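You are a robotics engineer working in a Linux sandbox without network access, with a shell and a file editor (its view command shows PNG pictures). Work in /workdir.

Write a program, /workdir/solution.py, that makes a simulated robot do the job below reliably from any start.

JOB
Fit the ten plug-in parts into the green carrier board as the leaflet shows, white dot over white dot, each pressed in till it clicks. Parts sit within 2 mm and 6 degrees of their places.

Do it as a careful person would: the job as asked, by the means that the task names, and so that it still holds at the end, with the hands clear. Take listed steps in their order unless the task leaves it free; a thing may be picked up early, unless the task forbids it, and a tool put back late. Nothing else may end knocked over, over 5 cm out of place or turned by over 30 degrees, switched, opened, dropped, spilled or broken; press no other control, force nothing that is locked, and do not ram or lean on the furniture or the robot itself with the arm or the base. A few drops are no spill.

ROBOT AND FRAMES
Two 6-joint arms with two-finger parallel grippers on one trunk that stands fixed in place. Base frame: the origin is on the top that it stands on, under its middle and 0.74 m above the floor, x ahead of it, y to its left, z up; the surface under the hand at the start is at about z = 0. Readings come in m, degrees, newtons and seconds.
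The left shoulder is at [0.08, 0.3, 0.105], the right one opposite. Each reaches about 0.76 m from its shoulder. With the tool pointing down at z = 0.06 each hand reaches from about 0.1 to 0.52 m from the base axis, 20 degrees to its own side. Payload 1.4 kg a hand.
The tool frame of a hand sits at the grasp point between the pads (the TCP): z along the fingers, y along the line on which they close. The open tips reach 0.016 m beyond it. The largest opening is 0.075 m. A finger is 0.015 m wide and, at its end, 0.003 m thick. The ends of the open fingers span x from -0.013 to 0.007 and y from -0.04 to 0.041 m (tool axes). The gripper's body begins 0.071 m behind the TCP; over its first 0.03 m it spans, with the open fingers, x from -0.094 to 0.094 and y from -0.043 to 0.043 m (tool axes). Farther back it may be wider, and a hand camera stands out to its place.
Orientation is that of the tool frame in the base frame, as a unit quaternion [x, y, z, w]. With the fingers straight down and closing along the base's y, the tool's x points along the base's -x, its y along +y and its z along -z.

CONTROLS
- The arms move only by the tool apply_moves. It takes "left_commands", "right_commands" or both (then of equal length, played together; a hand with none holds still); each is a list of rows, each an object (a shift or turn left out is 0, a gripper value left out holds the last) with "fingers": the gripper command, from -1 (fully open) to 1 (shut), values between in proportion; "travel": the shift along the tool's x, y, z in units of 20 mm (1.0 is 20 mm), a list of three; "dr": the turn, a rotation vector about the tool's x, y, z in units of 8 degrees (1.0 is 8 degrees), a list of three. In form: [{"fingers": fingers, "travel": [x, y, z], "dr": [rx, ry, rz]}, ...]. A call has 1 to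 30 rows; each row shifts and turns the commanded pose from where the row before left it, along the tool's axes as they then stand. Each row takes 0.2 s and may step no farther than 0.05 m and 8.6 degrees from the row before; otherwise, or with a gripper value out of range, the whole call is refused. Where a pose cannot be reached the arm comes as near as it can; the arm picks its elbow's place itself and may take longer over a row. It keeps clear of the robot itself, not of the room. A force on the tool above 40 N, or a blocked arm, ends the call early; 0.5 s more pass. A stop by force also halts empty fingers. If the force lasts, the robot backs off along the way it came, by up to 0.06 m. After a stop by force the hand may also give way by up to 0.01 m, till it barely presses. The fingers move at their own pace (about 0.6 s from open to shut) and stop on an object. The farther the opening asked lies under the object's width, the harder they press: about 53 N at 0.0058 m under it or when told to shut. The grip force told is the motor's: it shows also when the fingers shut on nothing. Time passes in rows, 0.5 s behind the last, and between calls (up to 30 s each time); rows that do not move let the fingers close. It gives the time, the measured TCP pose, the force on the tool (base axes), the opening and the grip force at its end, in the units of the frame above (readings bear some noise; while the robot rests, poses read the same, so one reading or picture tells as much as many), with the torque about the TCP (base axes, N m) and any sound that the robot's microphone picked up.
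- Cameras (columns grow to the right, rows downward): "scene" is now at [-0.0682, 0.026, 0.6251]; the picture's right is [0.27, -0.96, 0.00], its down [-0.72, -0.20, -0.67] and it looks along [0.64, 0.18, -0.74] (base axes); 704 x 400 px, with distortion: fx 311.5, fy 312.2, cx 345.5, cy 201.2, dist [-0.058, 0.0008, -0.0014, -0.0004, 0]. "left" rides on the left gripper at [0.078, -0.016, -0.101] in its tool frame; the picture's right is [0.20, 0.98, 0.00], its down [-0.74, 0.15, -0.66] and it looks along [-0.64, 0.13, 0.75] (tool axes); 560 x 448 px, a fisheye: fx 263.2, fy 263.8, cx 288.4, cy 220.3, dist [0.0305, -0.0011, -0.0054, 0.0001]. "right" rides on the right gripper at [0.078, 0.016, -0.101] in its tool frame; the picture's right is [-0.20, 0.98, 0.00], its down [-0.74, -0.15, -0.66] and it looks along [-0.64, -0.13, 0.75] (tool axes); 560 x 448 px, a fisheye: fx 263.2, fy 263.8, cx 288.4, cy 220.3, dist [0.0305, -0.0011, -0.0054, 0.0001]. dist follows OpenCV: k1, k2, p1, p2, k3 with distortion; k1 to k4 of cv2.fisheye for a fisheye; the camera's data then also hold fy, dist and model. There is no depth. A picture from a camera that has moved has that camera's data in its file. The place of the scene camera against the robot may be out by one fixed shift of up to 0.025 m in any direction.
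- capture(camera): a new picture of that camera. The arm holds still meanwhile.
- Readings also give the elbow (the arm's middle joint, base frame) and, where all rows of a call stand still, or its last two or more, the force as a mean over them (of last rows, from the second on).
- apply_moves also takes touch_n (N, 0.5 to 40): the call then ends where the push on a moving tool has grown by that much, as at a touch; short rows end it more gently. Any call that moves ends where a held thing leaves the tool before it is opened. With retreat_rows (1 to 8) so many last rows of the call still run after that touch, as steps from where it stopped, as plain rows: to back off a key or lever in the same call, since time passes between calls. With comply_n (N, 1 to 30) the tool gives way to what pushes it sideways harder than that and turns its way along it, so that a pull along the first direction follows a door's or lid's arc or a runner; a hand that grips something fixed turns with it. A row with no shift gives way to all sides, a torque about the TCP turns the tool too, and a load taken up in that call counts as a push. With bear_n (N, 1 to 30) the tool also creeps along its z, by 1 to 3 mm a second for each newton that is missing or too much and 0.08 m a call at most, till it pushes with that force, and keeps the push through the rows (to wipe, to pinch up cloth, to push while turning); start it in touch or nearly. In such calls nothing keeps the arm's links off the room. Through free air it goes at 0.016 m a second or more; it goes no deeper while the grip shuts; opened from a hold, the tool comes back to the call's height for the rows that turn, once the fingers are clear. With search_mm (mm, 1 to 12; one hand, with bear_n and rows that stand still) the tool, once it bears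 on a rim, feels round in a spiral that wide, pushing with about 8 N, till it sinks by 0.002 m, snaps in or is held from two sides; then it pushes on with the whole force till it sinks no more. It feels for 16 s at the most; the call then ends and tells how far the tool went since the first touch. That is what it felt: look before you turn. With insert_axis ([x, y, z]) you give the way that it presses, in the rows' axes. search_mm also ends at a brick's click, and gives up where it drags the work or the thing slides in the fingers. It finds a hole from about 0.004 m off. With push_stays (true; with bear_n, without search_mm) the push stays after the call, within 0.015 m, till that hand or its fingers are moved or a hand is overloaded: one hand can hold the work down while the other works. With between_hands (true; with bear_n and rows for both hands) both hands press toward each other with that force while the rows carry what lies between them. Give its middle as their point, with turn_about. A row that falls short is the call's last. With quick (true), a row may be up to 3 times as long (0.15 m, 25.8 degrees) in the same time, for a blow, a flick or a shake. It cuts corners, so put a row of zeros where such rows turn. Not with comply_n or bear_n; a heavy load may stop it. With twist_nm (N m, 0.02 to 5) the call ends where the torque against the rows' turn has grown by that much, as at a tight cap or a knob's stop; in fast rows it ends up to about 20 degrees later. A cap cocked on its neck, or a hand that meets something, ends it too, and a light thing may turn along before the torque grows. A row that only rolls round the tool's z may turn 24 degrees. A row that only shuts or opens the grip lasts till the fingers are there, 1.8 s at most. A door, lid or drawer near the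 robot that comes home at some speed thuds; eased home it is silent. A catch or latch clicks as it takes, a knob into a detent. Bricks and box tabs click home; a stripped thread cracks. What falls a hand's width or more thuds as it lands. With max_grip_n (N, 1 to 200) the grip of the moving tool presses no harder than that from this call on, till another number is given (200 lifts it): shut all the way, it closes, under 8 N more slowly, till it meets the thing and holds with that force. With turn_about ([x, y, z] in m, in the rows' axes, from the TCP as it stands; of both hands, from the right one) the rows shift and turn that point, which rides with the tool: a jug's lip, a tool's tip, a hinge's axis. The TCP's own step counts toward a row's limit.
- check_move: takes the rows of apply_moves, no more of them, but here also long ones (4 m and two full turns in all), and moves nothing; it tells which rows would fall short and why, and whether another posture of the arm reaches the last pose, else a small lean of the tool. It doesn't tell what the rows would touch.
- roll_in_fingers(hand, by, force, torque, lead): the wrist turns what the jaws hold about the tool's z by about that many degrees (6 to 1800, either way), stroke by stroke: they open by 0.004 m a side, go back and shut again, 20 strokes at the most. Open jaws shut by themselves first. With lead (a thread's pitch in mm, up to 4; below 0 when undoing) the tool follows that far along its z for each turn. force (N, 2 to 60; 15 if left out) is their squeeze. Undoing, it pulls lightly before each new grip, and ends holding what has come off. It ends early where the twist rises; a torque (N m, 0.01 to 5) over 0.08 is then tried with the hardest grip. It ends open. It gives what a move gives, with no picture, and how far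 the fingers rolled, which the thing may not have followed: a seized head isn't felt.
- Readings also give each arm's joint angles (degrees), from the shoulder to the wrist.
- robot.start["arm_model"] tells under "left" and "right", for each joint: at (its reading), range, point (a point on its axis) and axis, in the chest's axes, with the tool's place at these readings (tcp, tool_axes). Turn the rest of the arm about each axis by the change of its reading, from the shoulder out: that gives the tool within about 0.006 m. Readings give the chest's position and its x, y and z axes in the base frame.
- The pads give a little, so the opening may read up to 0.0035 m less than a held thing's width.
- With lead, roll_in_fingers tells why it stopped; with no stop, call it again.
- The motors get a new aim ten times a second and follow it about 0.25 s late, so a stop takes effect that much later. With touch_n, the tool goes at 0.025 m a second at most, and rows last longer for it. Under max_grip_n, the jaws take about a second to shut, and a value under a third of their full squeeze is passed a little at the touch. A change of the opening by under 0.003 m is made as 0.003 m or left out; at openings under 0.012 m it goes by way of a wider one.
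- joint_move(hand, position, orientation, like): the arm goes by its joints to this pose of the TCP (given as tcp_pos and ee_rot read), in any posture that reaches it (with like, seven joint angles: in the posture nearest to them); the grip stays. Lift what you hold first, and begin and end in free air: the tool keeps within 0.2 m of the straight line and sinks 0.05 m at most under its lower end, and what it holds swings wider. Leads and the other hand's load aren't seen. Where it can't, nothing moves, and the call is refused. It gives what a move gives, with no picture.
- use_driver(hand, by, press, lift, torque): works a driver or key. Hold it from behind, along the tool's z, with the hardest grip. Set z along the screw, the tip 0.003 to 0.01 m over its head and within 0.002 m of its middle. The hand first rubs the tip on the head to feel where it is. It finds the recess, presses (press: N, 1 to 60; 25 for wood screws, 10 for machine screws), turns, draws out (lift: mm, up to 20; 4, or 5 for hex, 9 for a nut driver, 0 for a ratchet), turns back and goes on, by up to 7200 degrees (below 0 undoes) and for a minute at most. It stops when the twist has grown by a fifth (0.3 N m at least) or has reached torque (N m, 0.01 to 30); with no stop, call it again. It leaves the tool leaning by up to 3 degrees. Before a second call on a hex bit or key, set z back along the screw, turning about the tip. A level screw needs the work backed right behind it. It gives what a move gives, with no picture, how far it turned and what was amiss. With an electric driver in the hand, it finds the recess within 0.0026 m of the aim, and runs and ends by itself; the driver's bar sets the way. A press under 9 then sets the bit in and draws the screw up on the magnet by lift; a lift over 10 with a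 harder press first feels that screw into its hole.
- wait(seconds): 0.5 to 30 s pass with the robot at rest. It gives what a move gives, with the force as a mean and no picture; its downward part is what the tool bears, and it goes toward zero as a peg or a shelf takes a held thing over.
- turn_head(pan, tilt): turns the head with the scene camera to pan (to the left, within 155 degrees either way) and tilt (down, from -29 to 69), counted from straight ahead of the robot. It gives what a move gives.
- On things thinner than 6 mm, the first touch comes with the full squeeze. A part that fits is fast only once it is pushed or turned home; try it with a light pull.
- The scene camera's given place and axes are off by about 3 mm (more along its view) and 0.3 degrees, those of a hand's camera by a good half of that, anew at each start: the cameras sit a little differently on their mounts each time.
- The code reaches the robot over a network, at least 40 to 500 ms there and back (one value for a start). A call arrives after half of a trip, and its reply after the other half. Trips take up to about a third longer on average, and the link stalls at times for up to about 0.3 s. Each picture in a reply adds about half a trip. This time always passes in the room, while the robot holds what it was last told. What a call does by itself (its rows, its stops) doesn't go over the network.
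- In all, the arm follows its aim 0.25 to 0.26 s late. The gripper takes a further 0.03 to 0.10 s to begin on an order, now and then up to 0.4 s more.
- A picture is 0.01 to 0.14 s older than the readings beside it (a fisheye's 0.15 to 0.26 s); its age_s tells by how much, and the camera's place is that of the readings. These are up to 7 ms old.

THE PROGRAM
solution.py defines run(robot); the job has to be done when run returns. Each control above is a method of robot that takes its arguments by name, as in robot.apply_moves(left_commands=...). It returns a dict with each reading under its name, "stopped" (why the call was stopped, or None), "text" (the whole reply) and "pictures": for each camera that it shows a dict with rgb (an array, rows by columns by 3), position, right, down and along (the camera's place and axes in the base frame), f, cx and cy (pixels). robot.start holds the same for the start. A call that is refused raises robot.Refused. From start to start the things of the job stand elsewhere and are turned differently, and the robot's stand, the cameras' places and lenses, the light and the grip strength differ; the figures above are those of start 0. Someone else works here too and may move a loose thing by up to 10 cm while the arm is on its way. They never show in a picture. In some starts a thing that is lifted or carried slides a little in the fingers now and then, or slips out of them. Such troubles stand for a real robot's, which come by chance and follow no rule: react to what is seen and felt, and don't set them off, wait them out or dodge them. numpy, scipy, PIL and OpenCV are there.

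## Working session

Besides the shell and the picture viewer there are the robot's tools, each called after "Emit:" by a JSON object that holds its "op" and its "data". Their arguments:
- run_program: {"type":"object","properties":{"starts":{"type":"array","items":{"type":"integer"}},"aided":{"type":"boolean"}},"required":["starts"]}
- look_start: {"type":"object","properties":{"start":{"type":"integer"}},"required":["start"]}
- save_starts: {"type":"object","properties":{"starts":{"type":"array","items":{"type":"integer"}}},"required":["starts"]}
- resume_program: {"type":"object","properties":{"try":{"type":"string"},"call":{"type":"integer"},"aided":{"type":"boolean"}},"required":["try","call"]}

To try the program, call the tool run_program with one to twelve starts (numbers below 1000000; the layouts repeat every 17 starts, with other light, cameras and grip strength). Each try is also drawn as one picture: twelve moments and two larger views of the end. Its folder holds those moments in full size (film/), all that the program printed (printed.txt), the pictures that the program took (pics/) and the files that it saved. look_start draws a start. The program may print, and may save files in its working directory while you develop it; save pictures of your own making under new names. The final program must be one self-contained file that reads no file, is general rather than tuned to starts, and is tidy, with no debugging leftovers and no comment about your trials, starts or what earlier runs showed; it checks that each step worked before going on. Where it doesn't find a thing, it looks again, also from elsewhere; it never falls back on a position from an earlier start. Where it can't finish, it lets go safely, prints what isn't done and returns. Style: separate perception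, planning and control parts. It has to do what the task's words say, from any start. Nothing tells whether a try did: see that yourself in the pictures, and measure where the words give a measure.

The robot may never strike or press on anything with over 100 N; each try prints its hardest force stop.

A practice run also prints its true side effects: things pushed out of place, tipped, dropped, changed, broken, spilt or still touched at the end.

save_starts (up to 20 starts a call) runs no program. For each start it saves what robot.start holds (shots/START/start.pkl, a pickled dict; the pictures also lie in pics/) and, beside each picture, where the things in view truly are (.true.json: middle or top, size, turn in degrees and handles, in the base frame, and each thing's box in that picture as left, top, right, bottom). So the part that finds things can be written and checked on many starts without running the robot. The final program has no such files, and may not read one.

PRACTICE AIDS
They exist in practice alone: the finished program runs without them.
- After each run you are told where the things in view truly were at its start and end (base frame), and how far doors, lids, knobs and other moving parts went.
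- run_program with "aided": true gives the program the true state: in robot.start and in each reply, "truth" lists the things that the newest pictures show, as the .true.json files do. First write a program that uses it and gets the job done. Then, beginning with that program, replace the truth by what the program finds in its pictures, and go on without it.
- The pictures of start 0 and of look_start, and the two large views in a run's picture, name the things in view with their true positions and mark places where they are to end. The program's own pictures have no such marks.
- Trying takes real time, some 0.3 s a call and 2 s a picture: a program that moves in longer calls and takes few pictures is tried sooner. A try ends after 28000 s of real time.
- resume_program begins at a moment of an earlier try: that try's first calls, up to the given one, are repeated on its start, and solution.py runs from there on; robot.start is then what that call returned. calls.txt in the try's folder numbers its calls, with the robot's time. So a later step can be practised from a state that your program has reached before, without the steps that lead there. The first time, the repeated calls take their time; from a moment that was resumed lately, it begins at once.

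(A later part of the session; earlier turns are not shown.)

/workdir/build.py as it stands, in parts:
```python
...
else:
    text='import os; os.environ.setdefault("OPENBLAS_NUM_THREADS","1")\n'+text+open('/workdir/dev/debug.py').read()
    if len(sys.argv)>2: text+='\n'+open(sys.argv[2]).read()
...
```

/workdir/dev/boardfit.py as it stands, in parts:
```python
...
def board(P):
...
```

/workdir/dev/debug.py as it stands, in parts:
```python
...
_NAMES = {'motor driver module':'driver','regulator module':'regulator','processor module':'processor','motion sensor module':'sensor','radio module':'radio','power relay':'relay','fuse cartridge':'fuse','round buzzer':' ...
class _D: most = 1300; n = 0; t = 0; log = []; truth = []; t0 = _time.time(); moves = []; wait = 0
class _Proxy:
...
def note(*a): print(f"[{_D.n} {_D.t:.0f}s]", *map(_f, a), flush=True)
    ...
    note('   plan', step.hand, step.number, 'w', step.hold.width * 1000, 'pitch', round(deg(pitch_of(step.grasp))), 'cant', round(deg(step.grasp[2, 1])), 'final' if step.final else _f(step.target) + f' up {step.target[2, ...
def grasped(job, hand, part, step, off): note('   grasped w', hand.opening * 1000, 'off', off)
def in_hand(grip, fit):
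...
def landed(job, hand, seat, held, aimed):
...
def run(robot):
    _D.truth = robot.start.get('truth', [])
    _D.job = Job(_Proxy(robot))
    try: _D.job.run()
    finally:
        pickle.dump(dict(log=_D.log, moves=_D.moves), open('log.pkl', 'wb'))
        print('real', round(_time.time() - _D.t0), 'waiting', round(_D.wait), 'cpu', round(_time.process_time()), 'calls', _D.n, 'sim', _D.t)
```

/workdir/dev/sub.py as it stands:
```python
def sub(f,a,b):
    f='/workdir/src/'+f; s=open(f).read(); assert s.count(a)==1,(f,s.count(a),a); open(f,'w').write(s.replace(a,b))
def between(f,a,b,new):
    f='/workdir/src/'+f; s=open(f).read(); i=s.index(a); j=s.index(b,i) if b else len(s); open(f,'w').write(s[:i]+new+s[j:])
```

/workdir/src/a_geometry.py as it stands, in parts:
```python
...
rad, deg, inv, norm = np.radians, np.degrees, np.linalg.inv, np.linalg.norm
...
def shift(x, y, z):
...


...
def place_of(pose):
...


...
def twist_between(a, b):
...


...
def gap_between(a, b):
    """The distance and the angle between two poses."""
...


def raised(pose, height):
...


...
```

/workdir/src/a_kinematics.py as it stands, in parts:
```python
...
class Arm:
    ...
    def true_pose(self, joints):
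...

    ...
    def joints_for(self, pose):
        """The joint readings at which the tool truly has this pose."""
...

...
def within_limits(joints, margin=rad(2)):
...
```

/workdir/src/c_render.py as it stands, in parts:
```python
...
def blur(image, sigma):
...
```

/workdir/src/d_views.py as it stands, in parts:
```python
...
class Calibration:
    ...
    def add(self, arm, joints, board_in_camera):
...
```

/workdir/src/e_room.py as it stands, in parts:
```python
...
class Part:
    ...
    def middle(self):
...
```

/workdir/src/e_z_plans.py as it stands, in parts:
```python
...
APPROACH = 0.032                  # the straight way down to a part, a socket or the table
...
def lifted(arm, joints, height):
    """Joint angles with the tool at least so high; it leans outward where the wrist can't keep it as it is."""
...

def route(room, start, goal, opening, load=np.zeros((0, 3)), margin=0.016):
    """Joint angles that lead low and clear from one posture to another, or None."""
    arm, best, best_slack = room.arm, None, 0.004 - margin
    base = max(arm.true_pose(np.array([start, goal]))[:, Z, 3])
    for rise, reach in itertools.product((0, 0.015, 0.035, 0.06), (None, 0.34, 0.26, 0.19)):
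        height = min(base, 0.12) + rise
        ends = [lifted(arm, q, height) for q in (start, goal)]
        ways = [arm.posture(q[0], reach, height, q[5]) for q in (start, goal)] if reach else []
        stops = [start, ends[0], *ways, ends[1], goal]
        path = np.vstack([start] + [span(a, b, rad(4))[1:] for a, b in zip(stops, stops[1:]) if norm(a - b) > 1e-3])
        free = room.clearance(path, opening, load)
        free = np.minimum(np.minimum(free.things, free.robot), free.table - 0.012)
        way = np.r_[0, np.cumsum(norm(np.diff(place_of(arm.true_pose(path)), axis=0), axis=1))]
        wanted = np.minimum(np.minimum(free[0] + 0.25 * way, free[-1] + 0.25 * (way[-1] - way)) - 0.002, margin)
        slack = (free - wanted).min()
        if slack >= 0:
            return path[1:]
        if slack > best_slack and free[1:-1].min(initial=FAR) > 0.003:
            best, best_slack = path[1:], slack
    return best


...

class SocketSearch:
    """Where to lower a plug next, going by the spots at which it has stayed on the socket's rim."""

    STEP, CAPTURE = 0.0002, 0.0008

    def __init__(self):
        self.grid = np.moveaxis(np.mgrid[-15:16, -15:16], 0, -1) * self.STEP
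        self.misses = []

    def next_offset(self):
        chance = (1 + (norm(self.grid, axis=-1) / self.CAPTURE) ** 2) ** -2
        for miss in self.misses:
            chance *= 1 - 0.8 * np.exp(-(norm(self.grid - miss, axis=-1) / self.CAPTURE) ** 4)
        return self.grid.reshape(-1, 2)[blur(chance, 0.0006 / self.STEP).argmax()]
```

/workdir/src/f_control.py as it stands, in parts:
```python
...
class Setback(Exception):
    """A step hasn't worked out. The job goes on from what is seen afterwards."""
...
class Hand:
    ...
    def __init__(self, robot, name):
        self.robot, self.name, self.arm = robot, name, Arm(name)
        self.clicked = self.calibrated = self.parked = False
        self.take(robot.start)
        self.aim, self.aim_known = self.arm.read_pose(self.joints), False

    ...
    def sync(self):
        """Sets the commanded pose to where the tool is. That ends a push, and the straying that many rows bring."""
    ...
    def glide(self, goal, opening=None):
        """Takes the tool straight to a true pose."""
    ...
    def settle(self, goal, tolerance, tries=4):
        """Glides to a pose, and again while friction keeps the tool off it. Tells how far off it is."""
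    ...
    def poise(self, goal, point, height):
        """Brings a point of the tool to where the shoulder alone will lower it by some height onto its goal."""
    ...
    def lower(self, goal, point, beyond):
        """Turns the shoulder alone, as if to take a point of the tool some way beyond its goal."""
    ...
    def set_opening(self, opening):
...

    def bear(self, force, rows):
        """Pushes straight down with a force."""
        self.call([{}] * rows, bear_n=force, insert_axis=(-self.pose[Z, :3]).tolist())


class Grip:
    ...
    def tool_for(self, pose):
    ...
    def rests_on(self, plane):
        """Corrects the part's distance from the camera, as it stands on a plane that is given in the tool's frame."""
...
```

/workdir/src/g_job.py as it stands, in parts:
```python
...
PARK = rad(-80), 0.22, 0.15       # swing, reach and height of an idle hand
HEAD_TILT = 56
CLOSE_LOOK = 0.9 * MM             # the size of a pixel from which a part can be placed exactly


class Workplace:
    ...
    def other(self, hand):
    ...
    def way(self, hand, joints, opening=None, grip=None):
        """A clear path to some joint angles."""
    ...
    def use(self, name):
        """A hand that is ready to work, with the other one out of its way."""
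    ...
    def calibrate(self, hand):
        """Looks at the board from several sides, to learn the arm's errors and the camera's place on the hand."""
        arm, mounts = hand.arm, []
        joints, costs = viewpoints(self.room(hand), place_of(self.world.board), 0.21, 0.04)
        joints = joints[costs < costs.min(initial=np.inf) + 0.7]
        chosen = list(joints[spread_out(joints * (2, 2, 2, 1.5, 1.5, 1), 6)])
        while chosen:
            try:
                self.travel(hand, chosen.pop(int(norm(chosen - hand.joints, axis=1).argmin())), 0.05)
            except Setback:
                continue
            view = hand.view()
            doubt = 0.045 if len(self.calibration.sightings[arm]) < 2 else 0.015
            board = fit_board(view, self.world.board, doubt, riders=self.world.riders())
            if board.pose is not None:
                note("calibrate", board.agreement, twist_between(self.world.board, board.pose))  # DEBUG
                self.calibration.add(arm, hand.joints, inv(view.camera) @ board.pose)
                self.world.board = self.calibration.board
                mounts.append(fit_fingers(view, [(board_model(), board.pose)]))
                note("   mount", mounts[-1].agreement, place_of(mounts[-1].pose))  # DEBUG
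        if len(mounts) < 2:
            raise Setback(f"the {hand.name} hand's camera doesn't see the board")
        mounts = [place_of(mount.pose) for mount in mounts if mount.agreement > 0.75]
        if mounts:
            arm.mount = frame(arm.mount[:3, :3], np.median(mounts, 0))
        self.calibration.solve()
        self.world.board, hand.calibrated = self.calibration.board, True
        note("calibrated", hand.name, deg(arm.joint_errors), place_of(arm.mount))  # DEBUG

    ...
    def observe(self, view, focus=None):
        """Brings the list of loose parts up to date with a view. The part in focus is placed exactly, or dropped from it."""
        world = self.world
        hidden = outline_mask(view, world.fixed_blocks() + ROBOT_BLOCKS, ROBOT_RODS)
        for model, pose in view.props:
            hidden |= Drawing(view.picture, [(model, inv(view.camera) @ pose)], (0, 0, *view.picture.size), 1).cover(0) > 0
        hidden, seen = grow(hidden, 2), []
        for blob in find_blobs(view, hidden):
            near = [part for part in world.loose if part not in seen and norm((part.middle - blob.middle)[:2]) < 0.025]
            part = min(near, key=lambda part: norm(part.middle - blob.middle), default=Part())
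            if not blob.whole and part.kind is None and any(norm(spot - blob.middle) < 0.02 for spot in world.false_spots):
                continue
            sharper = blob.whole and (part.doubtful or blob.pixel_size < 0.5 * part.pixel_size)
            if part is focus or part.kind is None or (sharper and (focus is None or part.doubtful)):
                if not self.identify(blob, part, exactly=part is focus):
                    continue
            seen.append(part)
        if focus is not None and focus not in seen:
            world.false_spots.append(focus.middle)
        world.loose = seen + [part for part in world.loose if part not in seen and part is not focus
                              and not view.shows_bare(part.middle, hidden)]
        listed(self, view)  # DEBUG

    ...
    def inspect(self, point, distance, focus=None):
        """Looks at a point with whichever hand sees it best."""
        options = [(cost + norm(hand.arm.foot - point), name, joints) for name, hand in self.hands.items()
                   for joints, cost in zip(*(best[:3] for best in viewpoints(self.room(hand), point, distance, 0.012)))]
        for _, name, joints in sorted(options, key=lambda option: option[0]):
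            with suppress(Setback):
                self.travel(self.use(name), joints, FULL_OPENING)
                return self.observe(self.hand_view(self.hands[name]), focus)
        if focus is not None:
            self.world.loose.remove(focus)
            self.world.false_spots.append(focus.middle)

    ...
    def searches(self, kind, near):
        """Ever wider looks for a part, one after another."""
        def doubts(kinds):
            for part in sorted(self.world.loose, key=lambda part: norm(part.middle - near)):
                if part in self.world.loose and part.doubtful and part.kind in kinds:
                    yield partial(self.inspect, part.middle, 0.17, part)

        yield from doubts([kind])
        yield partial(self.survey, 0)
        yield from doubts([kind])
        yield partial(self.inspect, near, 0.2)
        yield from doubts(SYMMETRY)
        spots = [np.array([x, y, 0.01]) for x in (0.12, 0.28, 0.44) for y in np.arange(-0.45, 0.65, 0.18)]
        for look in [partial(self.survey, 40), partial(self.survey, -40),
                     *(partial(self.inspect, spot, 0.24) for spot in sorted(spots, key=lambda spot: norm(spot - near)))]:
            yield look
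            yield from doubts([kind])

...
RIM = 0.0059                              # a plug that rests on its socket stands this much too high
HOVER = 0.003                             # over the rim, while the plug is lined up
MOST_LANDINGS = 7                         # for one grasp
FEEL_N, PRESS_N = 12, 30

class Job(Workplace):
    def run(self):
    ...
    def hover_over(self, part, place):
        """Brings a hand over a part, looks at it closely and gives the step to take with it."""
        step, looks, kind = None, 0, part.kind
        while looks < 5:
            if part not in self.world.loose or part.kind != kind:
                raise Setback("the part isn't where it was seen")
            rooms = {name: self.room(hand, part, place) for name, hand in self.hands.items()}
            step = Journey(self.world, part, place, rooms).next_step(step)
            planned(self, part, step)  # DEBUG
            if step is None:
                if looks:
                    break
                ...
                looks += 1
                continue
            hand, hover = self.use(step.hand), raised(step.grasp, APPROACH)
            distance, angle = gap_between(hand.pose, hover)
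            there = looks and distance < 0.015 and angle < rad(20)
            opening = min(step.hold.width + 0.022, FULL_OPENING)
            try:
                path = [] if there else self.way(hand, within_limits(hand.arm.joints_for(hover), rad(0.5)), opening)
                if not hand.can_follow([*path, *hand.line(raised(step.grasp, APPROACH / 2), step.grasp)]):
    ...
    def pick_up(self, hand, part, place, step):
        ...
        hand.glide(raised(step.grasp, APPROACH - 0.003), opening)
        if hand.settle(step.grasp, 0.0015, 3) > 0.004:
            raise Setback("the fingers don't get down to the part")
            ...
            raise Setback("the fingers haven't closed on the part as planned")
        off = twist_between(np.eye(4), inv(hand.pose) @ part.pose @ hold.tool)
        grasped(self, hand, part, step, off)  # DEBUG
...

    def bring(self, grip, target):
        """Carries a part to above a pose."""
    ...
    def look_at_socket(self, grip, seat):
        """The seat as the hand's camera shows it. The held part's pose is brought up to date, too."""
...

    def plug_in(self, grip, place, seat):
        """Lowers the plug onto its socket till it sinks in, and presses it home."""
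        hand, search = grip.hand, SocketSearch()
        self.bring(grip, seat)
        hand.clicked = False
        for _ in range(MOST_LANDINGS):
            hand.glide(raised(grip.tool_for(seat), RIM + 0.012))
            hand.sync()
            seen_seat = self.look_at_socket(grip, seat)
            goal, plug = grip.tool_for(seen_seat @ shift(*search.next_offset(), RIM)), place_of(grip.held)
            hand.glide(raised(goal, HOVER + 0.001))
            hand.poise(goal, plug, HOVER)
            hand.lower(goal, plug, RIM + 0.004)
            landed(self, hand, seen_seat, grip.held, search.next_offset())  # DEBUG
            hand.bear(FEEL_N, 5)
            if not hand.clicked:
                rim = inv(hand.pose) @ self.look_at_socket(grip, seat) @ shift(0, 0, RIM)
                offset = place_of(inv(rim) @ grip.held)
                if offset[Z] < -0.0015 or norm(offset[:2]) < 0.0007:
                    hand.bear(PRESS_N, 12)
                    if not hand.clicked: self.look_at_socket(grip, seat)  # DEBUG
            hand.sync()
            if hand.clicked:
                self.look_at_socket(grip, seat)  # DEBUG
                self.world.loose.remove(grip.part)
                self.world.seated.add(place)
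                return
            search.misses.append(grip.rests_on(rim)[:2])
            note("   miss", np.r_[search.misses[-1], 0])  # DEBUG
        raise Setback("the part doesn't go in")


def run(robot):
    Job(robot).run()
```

```bash
cd /workdir/dev && python - <<'E'
from sub import *
between('e_z_plans.py','class SocketSearch:',None,'''class SocketSearch:
    """Where to aim a plug next, going by the spots at which it has stayed on the socket's rim."""

    STEP, CAPTURE = 0.0002, 0.0008

    def __init__(self):
        self.grid = np.moveaxis(np.mgrid[-15:16, -15:16], 0, -1) * self.STEP
        self.chance = (1 + (norm(self.grid, axis=-1) / self.CAPTURE) ** 2) ** -2
        self.aim, self.drifts = np.zeros(2), [np.zeros(2)]

    def missed(self, spot, drift):
        """Notes where the plug stood, and how far the arm had taken it off its aim."""
        self.chance *= 1 - 0.8 * np.exp(-(norm(self.grid - spot, axis=-1) / self.CAPTURE) ** 4)
        self.drifts.append(np.clip(drift, -0.002, 0.002))
        self.aim = self.grid.reshape(-1, 2)[blur(self.chance, 0.0006 / self.STEP).argmax()] - np.mean(self.drifts, 0)
''')
sub('e_z_plans.py','''def route(room,''','''def lookout(arm, grasp):
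    """Joint angles straight above a grasp, high enough for the camera to look down on the part."""
    hover = raised(grasp, APPROACH)
    joints = within_limits(arm.joints_for(hover), rad(0.5))
    lack = 0.11 - (hover @ arm.mount)[Z, 3]
    return lifted(arm, joints, hover[Z, 3] + lack) if lack > 0 else joints


def route(room,''')
sub('g_job.py','''            hand, hover = self.use(step.hand), raised(step.grasp, APPROACH)
            distance, angle = gap_between(hand.pose, hover)
''','''            hand = self.use(step.hand)
            hover = lookout(hand.arm, step.grasp)
            distance, angle = gap_between(hand.pose, hand.arm.true_pose(hover))
''')
sub('g_job.py','self.way(hand, within_limits(hand.arm.joints_for(hover), rad(0.5)), opening)','self.way(hand, hover, opening)')
sub('g_job.py','''for name, hand in self.hands.items()}
            step = Journey''','''for name, hand in self.hands.items() if not hand.blind}
            step = Journey''')
sub('g_job.py','''for name, hand in self.hands.items()
                   for joints''','''for name, hand in self.hands.items() if not hand.blind
                   for joints''')
sub('g_job.py','''        if len(mounts) < 2:
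''','''        if len(mounts) < 2:
            hand.blind = self.other(hand).calibrated
''')
sub('f_control.py','self.clicked = self.calibrated = self.parked = False','self.clicked = self.calibrated = self.blind = self.parked = False')
sub('g_job.py','''            near = [part for part in world.loose if part not in seen''','''            if abs(blob.middle[Y] - world.board[Y, 3]) > BENCH_HALF_WIDTH:
                continue
            near = [part for part in world.loose if part not in seen''')
sub('g_job.py','''HEAD_TILT = 56
''','''HEAD_TILT = 56
BENCH_HALF_WIDTH = 0.53           # parts are sought this far to either side of the board
''')
sub('g_job.py','''for y in np.arange(-0.45, 0.65, 0.18)]''','''for y in self.world.board[Y, 3] + np.linspace(-0.4, 0.4, 5)]''')
sub('g_job.py','FEEL_N, PRESS_N = 12, 30','FEEL_N, PRESS_N = 12, (20, 30)')
between('g_job.py','''        if hand.settle(step.grasp, 0.0015, 3)''','''        off = twist_between(np.eye(4)''','''        for height in (0, 0.0025):    # fingers that are too low close on a module's wider PCB
            if hand.settle(raised(step.grasp, height), 0.0015, 3) > 0.004:
                raise Setback("the fingers don't get down to the part")
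            hand.close()
            if hand.opening < hold.width + 0.002:
                break
            note("   wide", hand.opening * 1000)  # DEBUG
            hand.set_opening(opening)
        if not hold.width - 0.004 < hand.opening < hold.width + 0.002:
            note("   width", hand.opening * 1000)  # DEBUG
            raise Setback("the fingers haven't closed on the part as planned")
''')
sub('g_job.py','inv(hand.pose) @ part.pose @ hold.tool)','inv(hand.pose) @ raised(part.pose, height) @ hold.tool)')
sub('f_control.py','''    def bear(self''','''    def close(self):
        """Shuts the fingers, and gives them more time if they don't press yet."""
        for _ in range(2):
            self.set_opening(0)
            if self.reply[f"{self.name}_gripper_force"] > 15:
                break

    def bear(self''')
between('g_job.py','''    def plug_in(self''','''def run(robot)''','''    def plug_in(self, grip, place, seat):
        """Lowers the plug onto its socket till it sinks in, and presses it home."""
        hand, search = grip.hand, SocketSearch()
        self.bring(grip, seat)
        hand.clicked = False
        for _ in range(MOST_LANDINGS):
            self.land(grip, seat, search.aim)
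            rim = inv(hand.pose) @ self.look_at_socket(grip, seat) @ shift(0, 0, RIM)
            offset = place_of(inv(rim) @ grip.held)
            for force in PRESS_N:
                if not hand.clicked and (offset[Z] < -0.0015 or norm(offset[:2]) < 0.0007):
                    with suppress(Setback):
                        hand.bear(force, 8)
            hand.sync()
            if hand.clicked:
                self.look_at_socket(grip, seat)  # DEBUG
                self.world.loose.remove(grip.part)
                self.world.seated.add(place)
                return
            search.missed(grip.rests_on(rim)[:2], offset[:2] - search.aim)
            note("   miss", grip.rests_on(rim), "drift", np.r_[search.drifts[-1], 0])  # DEBUG
        raise Setback("the part doesn't go in")

    def land(self, grip, seat, offset):
        """Lines the plug up over a spot of its socket, and sets it down there with a light push."""
        hand = grip.hand
        hand.glide(raised(grip.tool_for(seat), RIM + 0.012))
        hand.sync()
        seen_seat = self.look_at_socket(grip, seat)
        goal, plug = grip.tool_for(seen_seat @ shift(*offset, RIM)), place_of(grip.held)
        hand.glide(raised(goal, HOVER + 0.001))
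        hand.poise(goal, plug, HOVER)
        hand.lower(goal, plug, RIM + 0.004)
        landed(self, hand, seen_seat, grip.held, offset)  # DEBUG
        hand.bear(FEEL_N, 5)


''')
E
grep -h "gripper_force" /dev/null; cd ..; python - <<'E'
s=open('/workdir/dev/debug.py').read()
s=s.replace("note('   grasped w', hand.opening * 1000, 'off', off)","note('   grasped w', hand.opening * 1000, 'N', hand.reply[hand.name + '_gripper_force'], 'off', off)")
s=s.replace("""    try: _D.job.run()
""","""    try: _D.job.run()
    except SystemError as e: print('CUT', e)
""").replace("'cpu', round(_time.process_time()),","'cpu', round(_time.process_time()), 'MB', __import__('resource').getrusage(0).ru_maxrss // 1024,").replace("most = 1300","most = 1100")
open('/workdir/dev/debug.py','w').write(s)
E
python build.py dev; free -m
```

```text
2216 lines
               total        used        free      shared  buff/cache   available
Mem:            3984         361        3510          13         344        3623
Swap:              0           0           0
```

Emit:
{"op": "run_program", "data": {"starts": [8,13,0,2,5,7], "aided": true}}

```text
start 8: the program ran to its end; ended at 1014 s after 521 calls; force stops 1, the hardest at 40 N; side effects: none; picture: runs/025_start8/film.png
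truly, at the start (base frame, m): motor driver module middle [0.299, 0.547, 0.011], turned 99.0 degrees; motor driver module middle [0.421, 0.313, 0.011], turned 31.0 degrees; motor driver module middle [0.307, 0.093, 0.011], turned -92.0 degrees; regulator module middle [0.119, 0.448, 0.01], turned 84.0 degrees; processor module middle [0.349, 0.019, 0.007], turned -58.0 degrees; motion sensor module middle [0.326, 0.599, 0.009], turned 85.0 degrees; radio module middle [0.188, 0.219, 0.01], turned 110.0 degrees; power relay middle [0.122, 0.078, 0.009], turned 67.0 degrees; fuse cartridge middle [0.454, 0.248, 0.005], turned -33.0 degrees; round buzzer middle [0.364, 0.115, 0.009], turned 113.0 degrees; leaflet middle [0.61, 0.315, 0.133], turned -92.0 degrees
truly, at the end (base frame, m): motor driver module middle [0.361, 0.362, 0.028], turned -90.0 degrees; motor driver module middle [0.361, 0.27, 0.028], turned -90.0 degrees; motor driver module middle [0.361, 0.316, 0.028], turned -90.0 degrees; regulator module middle [0.361, 0.221, 0.028], turned -90.0 degrees; processor module middle [0.315, 0.348, 0.025], turned -90.0 degrees; motion sensor module middle [0.315, 0.282, 0.027], turned -90.0 degrees; radio module middle [0.315, 0.226, 0.028], turned -90.0 degrees; power relay middle [0.122, 0.078, 0.009], turned 67.0 degrees; fuse cartridge middle [0.271, 0.29, 0.028], turned 90.0 degrees; round buzzer middle [0.271, 0.232, 0.026], turned -67.0 degrees
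 1 tilt 90/90
[465 928s]    plan left 35 w 22.00 pitch 48 cant 0 [454.5 249.1   0. ] y0.0 up [0. 0. 1.]
[471 936s]    grasped w 20.80 N 58.30 off [ 2.6  1.7  1.2 -0.2 -3.   0.3]
[473 938s]    in hand p 0.84 [-1.3  0.1 -0.9] | vs truth [-0.  2.  1.] yaw 1 tilt 90/90
[476 946s]    in hand same (0.62, 0, 1) | vs truth [-1. -1.  0.] yaw 0 tilt 6/6
[481 952s] ===== 8 fuse [454.5 249.1  10.1]
[481 952s]    plan left 0 w 22.00 pitch 0 cant 0 final
[485 965s]    seen exactly fuse 0.81 [455.9 249.5   0. ] y1.1 whole [('fus', 0.809, 1)] | vs truth [-0. -2.  0.] yaw 1 tilt 0/0
[485 965s]    plan left 0 w 22.00 pitch 0 cant 0 final
[490 970s]    grasped w 21.00 N 57.50 off [-0.5  0.4 -0.2  0.  -0.2  0.1]
[492 972s]    in hand p 0.71 [0.5 0.3 0.3] | vs truth [-1. -2. -1.] yaw 1 tilt 1/1
[495 980s]    call left 0 {'sync': 1} [270.  289.2  64.9] F [-3.7, 0.3, -2.2] w 21.00 
[496 980s]    socket b 0.84 [ 0.4 -0.1 -0.5] same (0.86, 0, 0) OFF [0.7, 0.3, 19.5, 0.0, -0.1, -0.4]
[498 983s]    LANDED aimed [0. 0.] by readings [ 0.2  1.3  3.9  2.8 -0.3  0.4] F [-4.1, -0.2, 6.3] 1 [0.1, -0.0, -1] [0.1, -0.0, -1]
[499 985s]    call left 5 {'bear_n': 12} [270.5 288.7  49. ] F [1.0, 0.5, 13.8] w 21.00 
[500 985s]    socket b 0.82 [ 0.4  0.7 -0.6] same (0.81, 0, 0) OFF [0.2, 1.9, 3.9, 2.9, -0.2, 0.4]
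[501 988s]    call left 8 {'bear_n': 20} [270.4 288.7  48.7] F [4.1, -0.2, 22.2] w 21.00 
[502 990s]    call left 8 {'bear_n': 30} [268.5 288.7  47.1] F [6.5, 1.3, 31.4] w 21.00 
[503 991s]    call left 0 {'sync': 1} [269.1 289.3  49.4] F [-4.3, 0.1, -0.6] w 21.00 
[503 991s]    miss [-0.   2.9  0. ] drift [0.2 1.9 0. ]
[505 993s]    call left 0 {'sync': 1} [272.7 289.5  61.7] F [2.6, -0.5, 0.0] w 21.00 
[506 993s]    socket b 0.85 [-0.2  0.  -0.4] same (0.84, 0, 0) OFF [0.4, -1.2, 18.3, -0.1, -0.0, -0.3]
[512 1000s]    LANDED aimed [-0.12 -0.94] by readings [-0.3  0.3  1.3  2.5 -0.2 -0.3] F [-4.1, -0.1, 6.5] 5 [0.3, -0.7, -2] [-0.3, 0.1, 0]
[513 1001s]    call left 5 {'bear_n': 12} [272.7 288.7  44.2] F [-0.5, 0.5, 12.8] w 21.00 
[514 1001s]    socket b 0.81 [ 0.6  0.5 -0.6] same (0.65, 0, 0) OFF [0.2, 0.5, 1.1, 2.5, -0.2, 0.0]
[515 1004s]    call left 8 {'bear_n': 20} [272.9 288.8  42.7] F [0.8, -0.5, 22.7] w 21.00 heard: snap
[516 1005s]    call left 0 {'sync': 1} [272.  288.8  43.6] F [-2.1, 0.2, -2.7] w 21.00 
[517 1005s]    socket b 0.81 [ 0.4 -0.4 -0.4] same (0.62, 0, 0) OFF [0.2, 0.2, 0.1, 2.4, -0.2, -0.0]
Not fitted: relay
real 413 waiting 329 cpu 69 MB 303 calls 521 sim 1013.9

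start 13: the program ran to its end; ended at 990 s after 535 calls; force stops 0; side effects: none; picture: runs/025_start13/film.png
truly, at the start (base frame, m): motor driver module middle [0.183, 0.09, 0.011], turned 87.0 degrees; motor driver module middle [0.337, 0.396, 0.011], turned 83.0 degrees; motor driver module middle [0.337, -0.082, 0.011], turned 106.0 degrees; regulator module middle [0.229, 0.392, 0.01], turned -48.0 degrees; processor module middle [0.461, 0.091, 0.007], turned 139.0 degrees; motion sensor module middle [0.243, 0.291, 0.009], turned 69.0 degrees; radio module middle [0.446, -0.067, 0.01], turned -139.0 degrees; power relay middle [0.308, 0.272, 0.009], turned 90.0 degrees; fuse cartridge middle [0.173, 0.207, 0.005], turned 36.0 degrees; round buzzer middle [0.376, -0.159, 0.009], turned -177.0 degrees; leaflet middle [0.615, 0.143, 0.133], turned -89.0 degrees
truly, at the end (base frame, m): motor driver module middle [0.361, 0.12, 0.028], turned -90.0 degrees; motor driver module middle [0.361, 0.212, 0.028], turned -90.0 degrees; motor driver module middle [0.361, 0.166, 0.028], turned -90.0 degrees; regulator module middle [0.361, 0.071, 0.028], turned -90.0 degrees; processor module middle [0.315, 0.198, 0.025], turned -90.0 degrees; motion sensor module middle [0.315, 0.132, 0.027], turned -90.0 degrees; radio module middle [0.315, 0.076, 0.028], turned -90.0 degrees; power relay middle [0.271, 0.198, 0.03], turned 90.0 degrees; fuse cartridge middle [0.271, 0.14, 0.028], turned 90.0 degrees; round buzzer middle [0.271, 0.082, 0.026], turned -117.0 degrees
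tly fuse 0.92 [166.  214.4   5. ] y36.1 whole [('fus', 0.922, 36), ('fus', 0.921, 36), ('fus', 0.85, -144), ('fus', 0.836, 124), ('fus', 0.806, -53)] | vs truth [-1. -1. -0.] yaw 0 tilt 90/90
[471 884s]    plan left 101 w 20.00 pitch 0 cant 0 [170. 120.   5.] y-90.0 up [0. 1. 0.]
[475 889s]    grasped w 19.00 N 60.00 off [ 0.1  0.7 -0.1  0.1 -0.3 -0. ]
[477 890s]    in hand p 0.78 [-0.4 -0.3 -0.2] | vs truth [-0. -0.  0.] yaw 0 tilt 90/89
[479 897s]    in hand same (0.69, 0, 0) | vs truth [-1. -2.  0.] yaw -0 tilt 90/90
[484 902s] ===== 8 fuse [160. 120.   5.]
[484 902s]    plan left 35 w 22.00 pitch 48 cant 0 [240. -40.   0.] y90.0 up [0. 0. 1.]
[488 912s]    seen exactly fuse 0.89 [174.8 119.3   5. ] y-89.6 whole [('fus', 0.888, -90), ('fus', 0.721, 89), ('fus', 0.687, -177), ('fus', 0.686, -2)] | vs truth [ 2. -1. -0.] yaw 0 tilt 90/90
[488 912s]    plan left 35 w 22.00 pitch 48 cant 0 [240. -40.   0.] y90.0 up [0. 0. 1.]
[494 920s]    grasped w 20.80 N 60.00 off [ 0.8 -0.4 -0.4  0.3 -3.  -0.2]
[496 922s]    in hand p 0.71 [-1.   0.1 -0.7] | vs truth [ 3. -0.  1.] yaw -0 tilt 90/90
[499 934s]    in hand same (0.8, 0, 0) | vs truth [-0. -1. -1.] yaw 0 tilt 6/6
[504 940s] ===== 8 fuse [240.  -40.   10.1]
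[504 940s]    plan left 0 w 22.00 pitch 0 cant 0 final
[508 953s]    seen exactly fuse 0.81 [241.5 -40.1   0. ] y91.4 whole [('fus', 0.81, 91)] | vs truth [ 0. -1.  0.] yaw 1 tilt 0/0
[508 953s]    plan left 0 w 22.00 pitch 0 cant 0 final
[514 959s]    grasped w 21.00 N 60.30 off [-0.3 -0.6 -0.7  0.1 -0.1 -0. ]
[516 960s]    in hand p 0.71 [0.2 0.2 0.1] | vs truth [ 1. -0.  0.] yaw 0 tilt 0/0
[519 967s]    call left 0 {'sync': 1} [270.5 139.7  64. ] F [-2.2, 0.8, -1.0] w 21.00 
[520 967s]    socket b 0.86 [ 0.1  0.7 -1. ] same (0.92, 0, 0) OFF [0.5, -0.0, 19.6, -0.4, -0.0, 0.2]
[525 973s]    LANDED aimed [0. 0.] by readings [-0.2 -0.7  2.7  1.4 -1.1  0.1] F [-1.6, 1.8, 4.6] 4 [-0.6, -0.0, -2] [0.3, 0.0, 0]
[526 975s]    call left 5 {'bear_n': 12} [272.  138.5  46.5] F [0.8, 0.3, 11.7] w 21.00 
[527 975s]    socket b 0.83 [ 0.5  1.  -1.8] same (0.88, 0, 0) OFF [0.1, -0.5, 3.1, 1.5, -1.1, 0.2]
[528 978s]    call left 8 {'bear_n': 20} [272.5 138.4  41.5] F [0.8, 0.5, 17.9] w 21.00 heard: snap
[529 979s]    call left 0 {'sync': 1} [272.4 139.3  43.2] F [-1.5, -0.4, -1.0] w 21.00 
[530 979s]    socket b 0.82 [-0.1  0.8 -0.7] same (0.79, 0, 0) OFF [0.4, -1.0, -1.5, 1.6, -1.0, 0.4]
All ten parts are fitted.
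real 426 waiting 335 cpu 77 MB 292 calls 535 sim 990.2

start 0: the program ran to its end; ended at 872 s after 474 calls; force stops 0; side effects: none; picture: runs/025_start0/film.png
truly, at the start (base frame, m): motor driver module middle [0.454, 0.183, 0.011], turned 81.0 degrees; motor driver module middle [0.312, 0.427, 0.011], turned -140.0 degrees; motor driver module middle [0.205, -0.064, 0.011], turned 59.0 degrees; regulator module middle [0.136, 0.222, 0.01], turned 90.0 degrees; processor module middle [0.298, 0.009, 0.007], turned 168.0 degrees; motion sensor module middle [0.09, 0.462, 0.009], turned 8.0 degrees; radio module middle [0.188, 0.226, 0.01], turned -91.0 degrees; power relay middle [0.156, 0.295, 0.009], turned 177.0 degrees; fuse cartridge middle [0.359, 0.343, 0.005], turned 67.0 degrees; round buzzer middle [0.46, 0.044, 0.009], turned -158.0 degrees; leaflet middle [0.599, 0.219, 0.133], turned -93.0 degrees
truly, at the end (base frame, m): motor driver module middle [0.361, 0.262, 0.028], turned -90.0 degrees; motor driver module middle [0.361, 0.216, 0.028], turned -90.0 degrees; motor driver module middle [0.361, 0.17, 0.028], turned -90.0 degrees; regulator module middle [0.361, 0.121, 0.028], turned -90.0 degrees; processor module middle [0.315, 0.248, 0.025], turned -90.0 degrees; motion sensor module middle [0.315, 0.182, 0.027], turned -90.0 degrees; radio module middle [0.315, 0.126, 0.028], turned -90.0 degrees; power relay middle [0.156, 0.295, 0.009], turned 177.0 degrees; fuse cartridge middle [0.271, 0.19, 0.028], turned -90.0 degrees; round buzzer middle [0.271, 0.132, 0.026], turned -36.0 degrees
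 yaw 0 tilt 90/90
[416 778s]    plan left 35 w 22.00 pitch 48 cant 0 [120.  -0.   0.] y-90.0 up [0. 0. 1.]
[420 785s]    grasped w 20.70 N 52.60 off [ 0.9  1.  -0.7  0.  -3.  -0. ]
[422 786s]    in hand p 0.87 [-0.9 -0.2 -0.6] | vs truth [-2.  0.  1.] yaw 0 tilt 90/90
[425 798s]    in hand same (0.61, 0, 1) | vs truth [-2.  1.  2.] yaw -0 tilt 6/7
[430 804s] ===== 8 fuse [120.   -0.   10.1]
[430 804s]    plan left 6 w 10.00 pitch 0 cant 0 final
[433 810s]    seen exactly fuse 0.80 [121.7  -2.7  -0. ] y89.6 whole [('fus', 0.801, 90)] | vs truth [-2. -1.  0.] yaw -0 tilt 0/0
[433 810s]    plan left 7 w 10.00 pitch 0 cant 0 final
[439 818s]    grasped w 9.00 N 53.20 off [-0.1  0.2 -0.1 -0.2 -0.1  0.2]
[441 819s]    in hand p 0.70 [-0.1  0.1 -0.1] | vs truth [-2. -0. -0.] yaw -0 tilt 0/1
[444 827s]    call left 0 {'sync': 1} [270.4 190.3  63.9] F [0.5, -1.2, 0.0] w 9.00 
[445 827s]    socket b 0.81 [-0.1 -0.3 -0.1] same (0.81, 0, 0) OFF [-0.8, -1.5, 18.4, 0.1, -0.3, -0.2]
[449 833s]    LANDED aimed [0. 0.] by readings [ 1.2  1.1  3.   2.6 -1.9  0. ] F [-3.9, 1.1, 5.4] 3 [0.7, -0.2, -2] [0.3, -0.1, -1]
[450 835s]    call left 5 {'bear_n': 12} [269.1 191.2  47.9] F [-1.8, -0.2, 13.6] w 9.00 
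[451 835s]    socket b 0.80 [ 0.1  0.4 -1.1] same (0.77, 0, 0) OFF [1.2, 1.6, 3.6, 2.7, -2.0, -0.2]
[452 838s]    call left 8 {'bear_n': 20} [269.2 191.2  47.1] F [0.6, -3.2, 21.3] w 9.00 
[453 840s]    call left 8 {'bear_n': 30} [267.2 192.4  44.4] F [0.4, -5.5, 30.4] w 9.00 
[454 841s]    call left 0 {'sync': 1} [268.5 191.7  48.5] F [-0.5, -0.3, 1.8] w 9.00 
[454 841s]    miss [2.5 1.8 0. ] drift [1.2 1.6 0. ]
[456 844s]    call left 0 {'sync': 1} [270.5 189.7  61.1] F [-2.4, 1.3, -1.9] w 9.00 
[457 844s]    socket b 0.82 [-0.4  0.2 -0.1] same (0.79, 0, 0) OFF [-0.3, -0.9, 17.9, 0.1, -0.4, -0.5]
[464 852s]    LANDED aimed [-0.62 -0.82] by readings [-0.7 -0.6  4.   2.1 -1.7  0. ] F [-3.4, 1.2, 7.8] 6 [-0.2, -0.3, -2] [-0.2, 0.4, -1]
[465 854s]    call left 5 {'bear_n': 12} [270.9 188.5  46.9] F [-1.1, 1.1, 12.2] w 9.00 
[466 854s]    socket b 0.81 [ 0.   0.5 -1. ] same (0.78, 0, 0) OFF [-0.3, 0.0, 4.8, 2.3, -1.7, -0.1]
[467 857s]    call left 8 {'bear_n': 20} [270.5 188.7  41.6] F [0.4, -1.4, 20.5] w 9.00 heard: snap
[468 858s]    call left 0 {'sync': 1} [269.7 188.9  43.1] F [-3.4, 2.7, -0.8] w 9.00 
[469 858s]    socket b 0.80 [-0.6 -0.4 -0.2] same (0.69, 0, 0) OFF [-0.3, 0.4, 0.1, 2.4, -2.1, -0.1]
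Not fitted: relay
real 432 waiting 313 cpu 97 MB 292 calls 474 sim 871.4

start 2: the program ran to its end; ended at 862 s after 447 calls; force stops 0; side effects: none; picture: runs/025_start2/film.png
truly, at the start (base frame, m): motor driver module middle [0.291, 0.455, 0.011], turned 102.0 degrees; motor driver module middle [0.16, 0.228, 0.011], turned -16.0 degrees; motor driver module middle [0.072, 0.114, 0.011], turned -62.0 degrees; regulator module middle [0.463, 0.439, 0.01], turned -69.0 degrees; processor module middle [0.134, 0.447, 0.007], turned -33.0 degrees; motion sensor module middle [0.103, 0.57, 0.009], turned 53.0 degrees; radio module middle [0.174, 0.003, 0.01], turned -177.0 degrees; power relay middle [0.456, 0.208, 0.009], turned -12.0 degrees; fuse cartridge middle [0.482, 0.493, 0.005], turned -63.0 degrees; round buzzer middle [0.415, 0.105, 0.009], turned 65.0 degrees; leaflet middle [0.613, 0.294, 0.133], turned -89.0 degrees
truly, at the end (base frame, m): motor driver module middle [0.361, 0.362, 0.028], turned -90.0 degrees; motor driver module middle [0.361, 0.316, 0.028], turned -90.0 degrees; motor driver module middle [0.361, 0.27, 0.028], turned -90.0 degrees; regulator module middle [0.361, 0.221, 0.028], turned -90.0 degrees; processor module middle [0.134, 0.447, 0.007], turned -33.0 degrees; motion sensor module middle [0.315, 0.282, 0.027], turned -90.0 degrees; radio module middle [0.174, 0.003, 0.01], turned -177.0 degrees; power relay middle [0.271, 0.348, 0.03], turned -90.0 degrees; fuse cartridge middle [0.271, 0.29, 0.028], turned -91.0 degrees; round buzzer middle [0.271, 0.232, 0.026], turned 96.0 degrees
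45.9] F [0.7, -0.2, 13.6] w 22.90 
[392 776s]    socket b 0.84 [-1.4  0.2 -0.5] same (0.55, 0, 0) OFF [-0.1, -0.6, 1.1, -2.4, -0.5, 0.2]
[393 778s]    call left 8 {'bear_n': 20} [269.2 349.   44.5] F [5.1, 0.0, 21.1] w 22.90 heard: snap
[394 779s]    call left 0 {'sync': 1} [268.4 348.8  45.6] F [-3.9, -1.5, -1.6] w 22.90 
[395 779s]    MOVED? (0.5, 0, 0) [(0.0, 0.71, 3950), (-0.0, 0.73, 3967), (0.7, 0.62, 3919), (0.8, 0.4, 3925)]
[395 779s]    socket b 0.84 [-1.2 -0.7  0.2] p 0.62 [-0.6 -0.1 -0.3] OFF [0.1, -0.3, 1.4, -2.3, -0.6, 0.0]
[398 782s] ===== 8 fuse [481.6 496.2   5. ]
[398 782s]    plan left 35 w 22.00 pitch 49 cant -8 [320. 120.   0.] y120.0 up [0. 0. 1.]
[401 788s]    seen exactly fuse 0.85 [491.4 498.4   5. ] y-63.2 whole [('fus', 0.854, -63), ('fus', 0.635, 118)] | vs truth [ 0.  1. -0.] yaw -0 tilt 90/90
[401 788s]    plan left 35 w 22.00 pitch 49 cant -8 [320. 120.   0.] y120.0 up [0. 0. 1.]
[407 795s]    grasped w 21.20 N 52.60 off [ 0.   -0.    0.   -0.22 -0.05  0.  ]
[409 797s]    in hand p 0.62 [-2.3  0.6 -1.5] | vs truth [-1.  1.  3.] yaw 2 tilt 90/89
[413 813s]    in hand same (0.71, 0, 0) | vs truth [-3. -1. -1.] yaw 6 tilt 6/4
[418 818s] ===== 8 fuse [320.  120.   10.1]
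[418 818s]    plan left 7 w 10.00 pitch 0 cant 0 final
[422 826s]    seen exactly fuse 0.79 [320.6 119.5   0. ] y113.4 whole [('fus', 0.79, 113)] | vs truth [-2. -0.  0.] yaw -1 tilt 0/0
[422 826s]    plan left 7 w 10.00 pitch 0 cant 0 final
[426 830s]    grasped w 9.00 N 52.90 off [-0.3 -0.8  0.5  0.3  0.2  0.2]
[428 832s]    in hand p 0.62 [-0.4  0.1 -0.2] | vs truth [-3. -1. -1.] yaw -0 tilt 0/1
[432 842s]    call left 0 {'sync': 1} [270.9 289.6  65.7] F [-1.6, 0.1, -2.9] w 9.00 
[433 842s]    socket b 0.84 [-0.5 -0.6 -0.4] same (0.77, 0, 0) OFF [-0.2, 2.0, 20.5, -0.4, -0.0, -0.1]
[437 846s]    LANDED aimed [0. 0.] by readings [-1.  -0.3  1.5 -3.4 -0.7 -0. ] F [-1.5, -1.3, 6.1] 3 [0.4, 0.4, -3] [-0.3, -0.1, 0]
[438 848s]    call left 5 {'bear_n': 12} [270.4 290.5  45.9] F [1.3, 0.6, 12.6] w 9.00 
[439 848s]    socket b 0.82 [-1.  -0.3 -0.9] same (0.7, 0, 0) OFF [-0.3, -0.5, 1.2, -3.3, -0.8, -0.2]
[440 851s]    call left 8 {'bear_n': 20} [270.6 290.2  44.6] F [1.6, 2.4, 21.2] w 9.00 heard: snap
[441 852s]    call left 0 {'sync': 1} [269.8 290.2  45.5] F [-3.7, -0.7, -1.7] w 9.00 
[442 852s]    socket b 0.83 [-0.2 -0.9 -0.3] same (0.72, 0, 0) OFF [-0.5, -0.4, 0.1, -3.0, -1.1, -0.1]
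Not fitted: processor, radio
real 345 waiting 280 cpu 49 MB 296 calls 447 sim 861.8

start 5: the program ran to its end; ended at 1186 s after 569 calls; force stops 0; side effects: none; picture: runs/025_start5/film.png
truly, at the start (base frame, m): motor driver module middle [0.445, 0.041, 0.011], turned 91.0 degrees; motor driver module middle [0.514, 0.354, 0.011], turned 39.0 degrees; motor driver module middle [0.447, -0.179, 0.011], turned -94.0 degrees; regulator module middle [0.467, 0.16, 0.01], turned -159.0 degrees; processor module middle [0.131, -0.074, 0.007], turned -33.0 degrees; motion sensor module middle [0.162, 0.102, 0.009], turned -27.0 degrees; radio module middle [0.452, 0.098, 0.01], turned -148.0 degrees; power relay middle [0.272, -0.238, 0.009], turned 60.0 degrees; fuse cartridge middle [0.143, 0.059, 0.005], turned -27.0 degrees; round buzzer middle [0.204, -0.112, 0.009], turned -62.0 degrees; leaflet middle [0.611, 0.09, 0.133], turned -90.0 degrees
truly, at the end (base frame, m): motor driver module middle [0.361, 0.162, 0.028], turned -90.0 degrees; motor driver module middle [0.361, 0.116, 0.028], turned -90.0 degrees; motor driver module middle [0.361, 0.07, 0.028], turned -90.0 degrees; regulator module middle [0.361, 0.021, 0.028], turned -90.0 degrees; processor module middle [0.315, 0.148, 0.025], turned -90.0 degrees; motion sensor module middle [0.315, 0.082, 0.027], turned -90.0 degrees; radio module middle [0.315, 0.026, 0.028], turned -90.0 degrees; power relay middle [0.271, 0.148, 0.03], turned 90.0 degrees; fuse cartridge middle [0.271, 0.09, 0.028], turned 90.0 degrees; round buzzer middle [0.271, 0.032, 0.026], turned 148.0 degrees
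.6 0.3 0.5] | vs truth [-1.  0. -0.] yaw 0 tilt 90/90
[521 1075s]    in hand same (0.6, 0, 1) | vs truth [2. 1. 2.] yaw 1 tilt 6/6
[526 1082s] ===== 8 fuse [120.  -80.   10.1]
[526 1082s]    plan left 6 w 10.00 pitch 0 cant 0 final
[532 1107s]    seen exactly fuse 0.76 [117.2 -84.    0. ] y29.3 whole [('fus', 0.761, 29)] | vs truth [-1. -6.  0.] yaw 0 tilt 0/0
[532 1107s]    plan left 6 w 10.00 pitch 0 cant 0 final
[536 1121s]    seen exactly fuse 0.81 [121.1 -80.    0. ] y29.8 whole [('fus', 0.809, 30)] | vs truth [ 3. -2.  0.] yaw 1 tilt 0/0
[536 1121s]    plan left 6 w 10.00 pitch 0 cant 0 final
[540 1127s]    grasped w 8.90 N 52.80 off [ 0.6  0.3 -1.2 -0.1  0.   0.1]
[542 1129s]    in hand p 0.72 [-0.8  0.3 -0.5] | vs truth [ 2. -1.  0.] yaw -0 tilt 0/0
[546 1142s]    call left 0 {'sync': 1} [271.3  88.7  62.7] F [-1.3, 0.5, -0.6] w 8.90 
[547 1142s]    socket b 0.82 [-0.3  1.  -0.5] same (0.84, 0, 0) OFF [0.5, -0.5, 19.0, -0.0, 0.4, -0.2]
[549 1147s]    LANDED aimed [0. 0.] by readings [-0.4 -0.8  3.  -1.   1.1  0.1] F [-2.6, 0.6, 4.6] 1 [-0.3, 0.3, -2] [-0.3, 0.3, -2]
[550 1149s]    call left 5 {'bear_n': 12} [271.5  89.3  46.1] F [0.4, 0.0, 12.3] w 8.90 
[551 1149s]    socket b 0.81 [ 0.2  1.3 -1.5] same (0.8, 0, 0) OFF [-0.9, -1.1, 3.3, -1.1, 1.3, 0.1]
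[552 1152s]    call left 8 {'bear_n': 20} [271.1  89.   45.4] F [0.5, -2.9, 21.5] w 8.90 
[553 1155s]    call left 8 {'bear_n': 30} [269.8  90.4  43.3] F [0.7, -5.8, 30.3] w 8.90 
[554 1156s]    call left 0 {'sync': 1} [270.3  89.9  47.1] F [-2.5, 2.8, -0.6] w 8.90 
[554 1156s]    miss [-2.4 -1.3  0. ] drift [-0.9 -1.1  0. ]
[556 1159s]    call left 0 {'sync': 1} [271.2  87.8  58.4] F [-1.6, 1.0, -0.6] w 8.90 
[557 1159s]    socket b 0.82 [-0.3  1.3  0.1] same (0.81, 0, 0) OFF [-0.1, -1.0, 16.7, 0.3, 0.4, -0.4]
[559 1164s]    LANDED aimed [0.45 0.53] by readings [ 0.2 -0.1  0.5 -1.3  1.2  0.2] F [-3.5, 2.9, 4.5] 1 [-0.1, -0.2, -2] [-0.1, -0.2, -2]
[560 1166s]    call left 5 {'bear_n': 12} [273.   86.9  41.5] F [-0.7, -1.6, 12.2] w 8.90 
[561 1166s]    socket b 0.81 [-0.1  1.5 -1.4] same (0.76, 0, 0) OFF [0.2, -0.0, 1.3, -1.3, 1.2, 0.1]
[562 1169s]    call left 8 {'bear_n': 20} [272.7  86.4  39.9] F [0.8, -4.5, 21.5] w 8.90 heard: snap
[563 1171s]    call left 0 {'sync': 1} [272.2  87.1  41.5] F [-3.2, 4.2, -1.8] w 8.90 
[564 1171s]    socket b 0.82 [-0.6  0.8 -0.3] same (0.71, 0, 0) OFF [0.5, -0.1, 0.3, -1.1, 1.0, 0.0]
All ten parts are fitted.
real 490 waiting 411 cpu 61 MB 291 calls 569 sim 1186.0

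start 7: the program ran to its end; ended at 855 s after 511 calls; force stops 1, the hardest at 40 N; side effects: none; picture: runs/025_start7/film.png
truly, at the start (base frame, m): motor driver module middle [0.284, 0.17, 0.011], turned -119.0 degrees; motor driver module middle [0.102, 0.169, 0.011], turned -100.0 degrees; motor driver module middle [0.379, -0.23, 0.011], turned 154.0 degrees; regulator module middle [0.16, -0.04, 0.01], turned 28.0 degrees; processor module middle [0.439, -0.183, 0.007], turned -64.0 degrees; motion sensor module middle [0.472, 0.266, 0.009], turned 94.0 degrees; radio module middle [0.264, -0.295, 0.01], turned 169.0 degrees; power relay middle [0.318, -0.276, 0.009], turned 121.0 degrees; fuse cartridge middle [0.445, 0.115, 0.005], turned 96.0 degrees; round buzzer middle [0.268, -0.22, 0.009], turned 124.0 degrees; leaflet middle [0.605, -0.07, 0.133], turned -88.0 degrees
truly, at the end (base frame, m): motor driver module middle [0.361, 0.062, 0.028], turned -90.0 degrees; motor driver module middle [0.361, -0.03, 0.028], turned -90.0 degrees; motor driver module middle [0.361, 0.016, 0.028], turned -90.0 degrees; regulator module middle [0.361, -0.079, 0.028], turned -90.0 degrees; processor module middle [0.315, 0.048, 0.025], turned -90.0 degrees; motion sensor module middle [0.315, -0.018, 0.027], turned -90.0 degrees; radio module middle [0.315, -0.074, 0.028], turned -90.0 degrees; power relay middle [0.271, 0.048, 0.03], turned -90.0 degrees; fuse cartridge middle [0.271, -0.01, 0.028], turned -90.0 degrees; round buzzer middle [0.271, -0.068, 0.026], turned 4.0 degrees
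  5. ] y-150.0 up [0. 1. 0.]
[445 751s]    grasped w 19.00 N 60.10 off [ 1.3 -0.5  2.7  0.2  0.2  0. ]
[447 752s]    in hand p 0.64 [-0.5  0.2 -0.4] | vs truth [-3. -0. -1.] yaw -0 tilt 90/84
[449 759s]    MOVED? (0.49, 0, 0) [(0.0, 0.68, 2763), (-0.1, 0.66, 2808), (0.1, 0.69, 2742), (-3.8, 0.59, 3985), (0.1, 0.69, 2737)]
[449 759s]    in hand p 0.69 [-0.1  0.1 -0.1] | vs truth [-1.  0.  0.] yaw -0 tilt 90/85
[454 764s] ===== 8 fuse [360. 200.   5.]
[454 764s]    plan left 35 w 22.00 pitch 48 cant 0 [360. 200.   0.] y0.0 up [0. 0. 1.]
[458 774s]    seen exactly fuse 0.87 [365.3 191.5   5. ] y-149.8 whole [('fus', 0.868, -150), ('fus', 0.771, 119), ('fus', 0.766, 118), ('fus', 0.733, -57), ('fus', 0.731, 30)] | vs truth [-3. -1. -0.] yaw 0 tilt 90/90
[458 774s]    plan left 35 w 22.00 pitch 48 cant 0 [360.3 200.2   0. ] y0.0 up [0. 0. 1.]
[464 781s]    grasped w 20.60 N 60.10 off [ 0.2 -0.6  0.4  0.  -3.4  0.2]
[466 782s]    in hand p 0.88 [-0.6 -0.4 -0.4] | vs truth [-3. -1.  0.] yaw -0 tilt 90/90
[469 792s]    in hand same (0.56, 0, 1) | vs truth [-1. -0.  0.] yaw -0 tilt 6/6
[474 797s] ===== 8 fuse [360.3 200.2  10.1]
[474 797s]    plan left 6 w 10.00 pitch 0 cant 0 final
[478 805s]    seen exactly fuse 0.77 [361.1 200.8   0. ] y-0.4 whole [('fus', 0.773, 0)] | vs truth [-2. -0.  0.] yaw -0 tilt 0/0
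[478 805s]    plan left 6 w 10.00 pitch 0 cant 0 final
[483 810s]    grasped w 8.90 N 60.10 off [ 0.8 -0.4  0.4 -0.1 -0.1  0.2]
[485 812s]    in hand p 0.63 [ 0. -0.  0.] | vs truth [-2. -1.  0.] yaw -0 tilt 0/0
[489 825s]    call left 0 {'sync': 1} [269.3 -13.5  65.5] F [-1.8, 4.2, -2.5] w 8.90 
[490 825s]    socket b 0.83 [ 0.5 -1.4 -0.4] same (0.82, 0, 0) OFF [2.2, 1.6, 19.5, -0.1, -0.5, 0.4]
[500 835s]    LANDED aimed [0. 0.] by readings [-0.8  0.2  0.9 -0.8  0.8  0.1] F [-3.1, 5.2, 2.2] 8 [0.8, 1.4, -2] [-0.1, 0.8, -1]
[501 836s]    call left 5 {'bear_n': 12} [268.4 -11.6  46.3] F [2.1, -6.0, 11.9] w 8.90 
[502 836s]    socket b 0.82 [ 0.5 -0.6 -1.3] same (0.77, 0, 0) OFF [-0.2, -0.3, 1.2, -0.6, 0.6, 0.0]
[503 839s]    call left 8 {'bear_n': 20} [268.7 -11.1  44.9] F [1.2, -6.1, 21.8] w 8.90 
[504 841s]    call left 8 {'bear_n': 30} [267.4  -9.7  41.9] F [0.2, -4.4, 27.7] w 8.90 heard: snap
[505 842s]    call left 0 {'sync': 1} [267.3 -11.1  45.8] F [-1.2, 1.0, -0.7] w 8.90 
[506 842s]    socket b 0.83 [ 0.2 -1.4 -0.5] same (0.76, 0, 0) OFF [0.1, -0.0, -0.1, 0.6, -0.8, 0.0]
All ten parts are fitted.
real 377 waiting 298 cpu 63 MB 292 calls 511 sim 855.1
```

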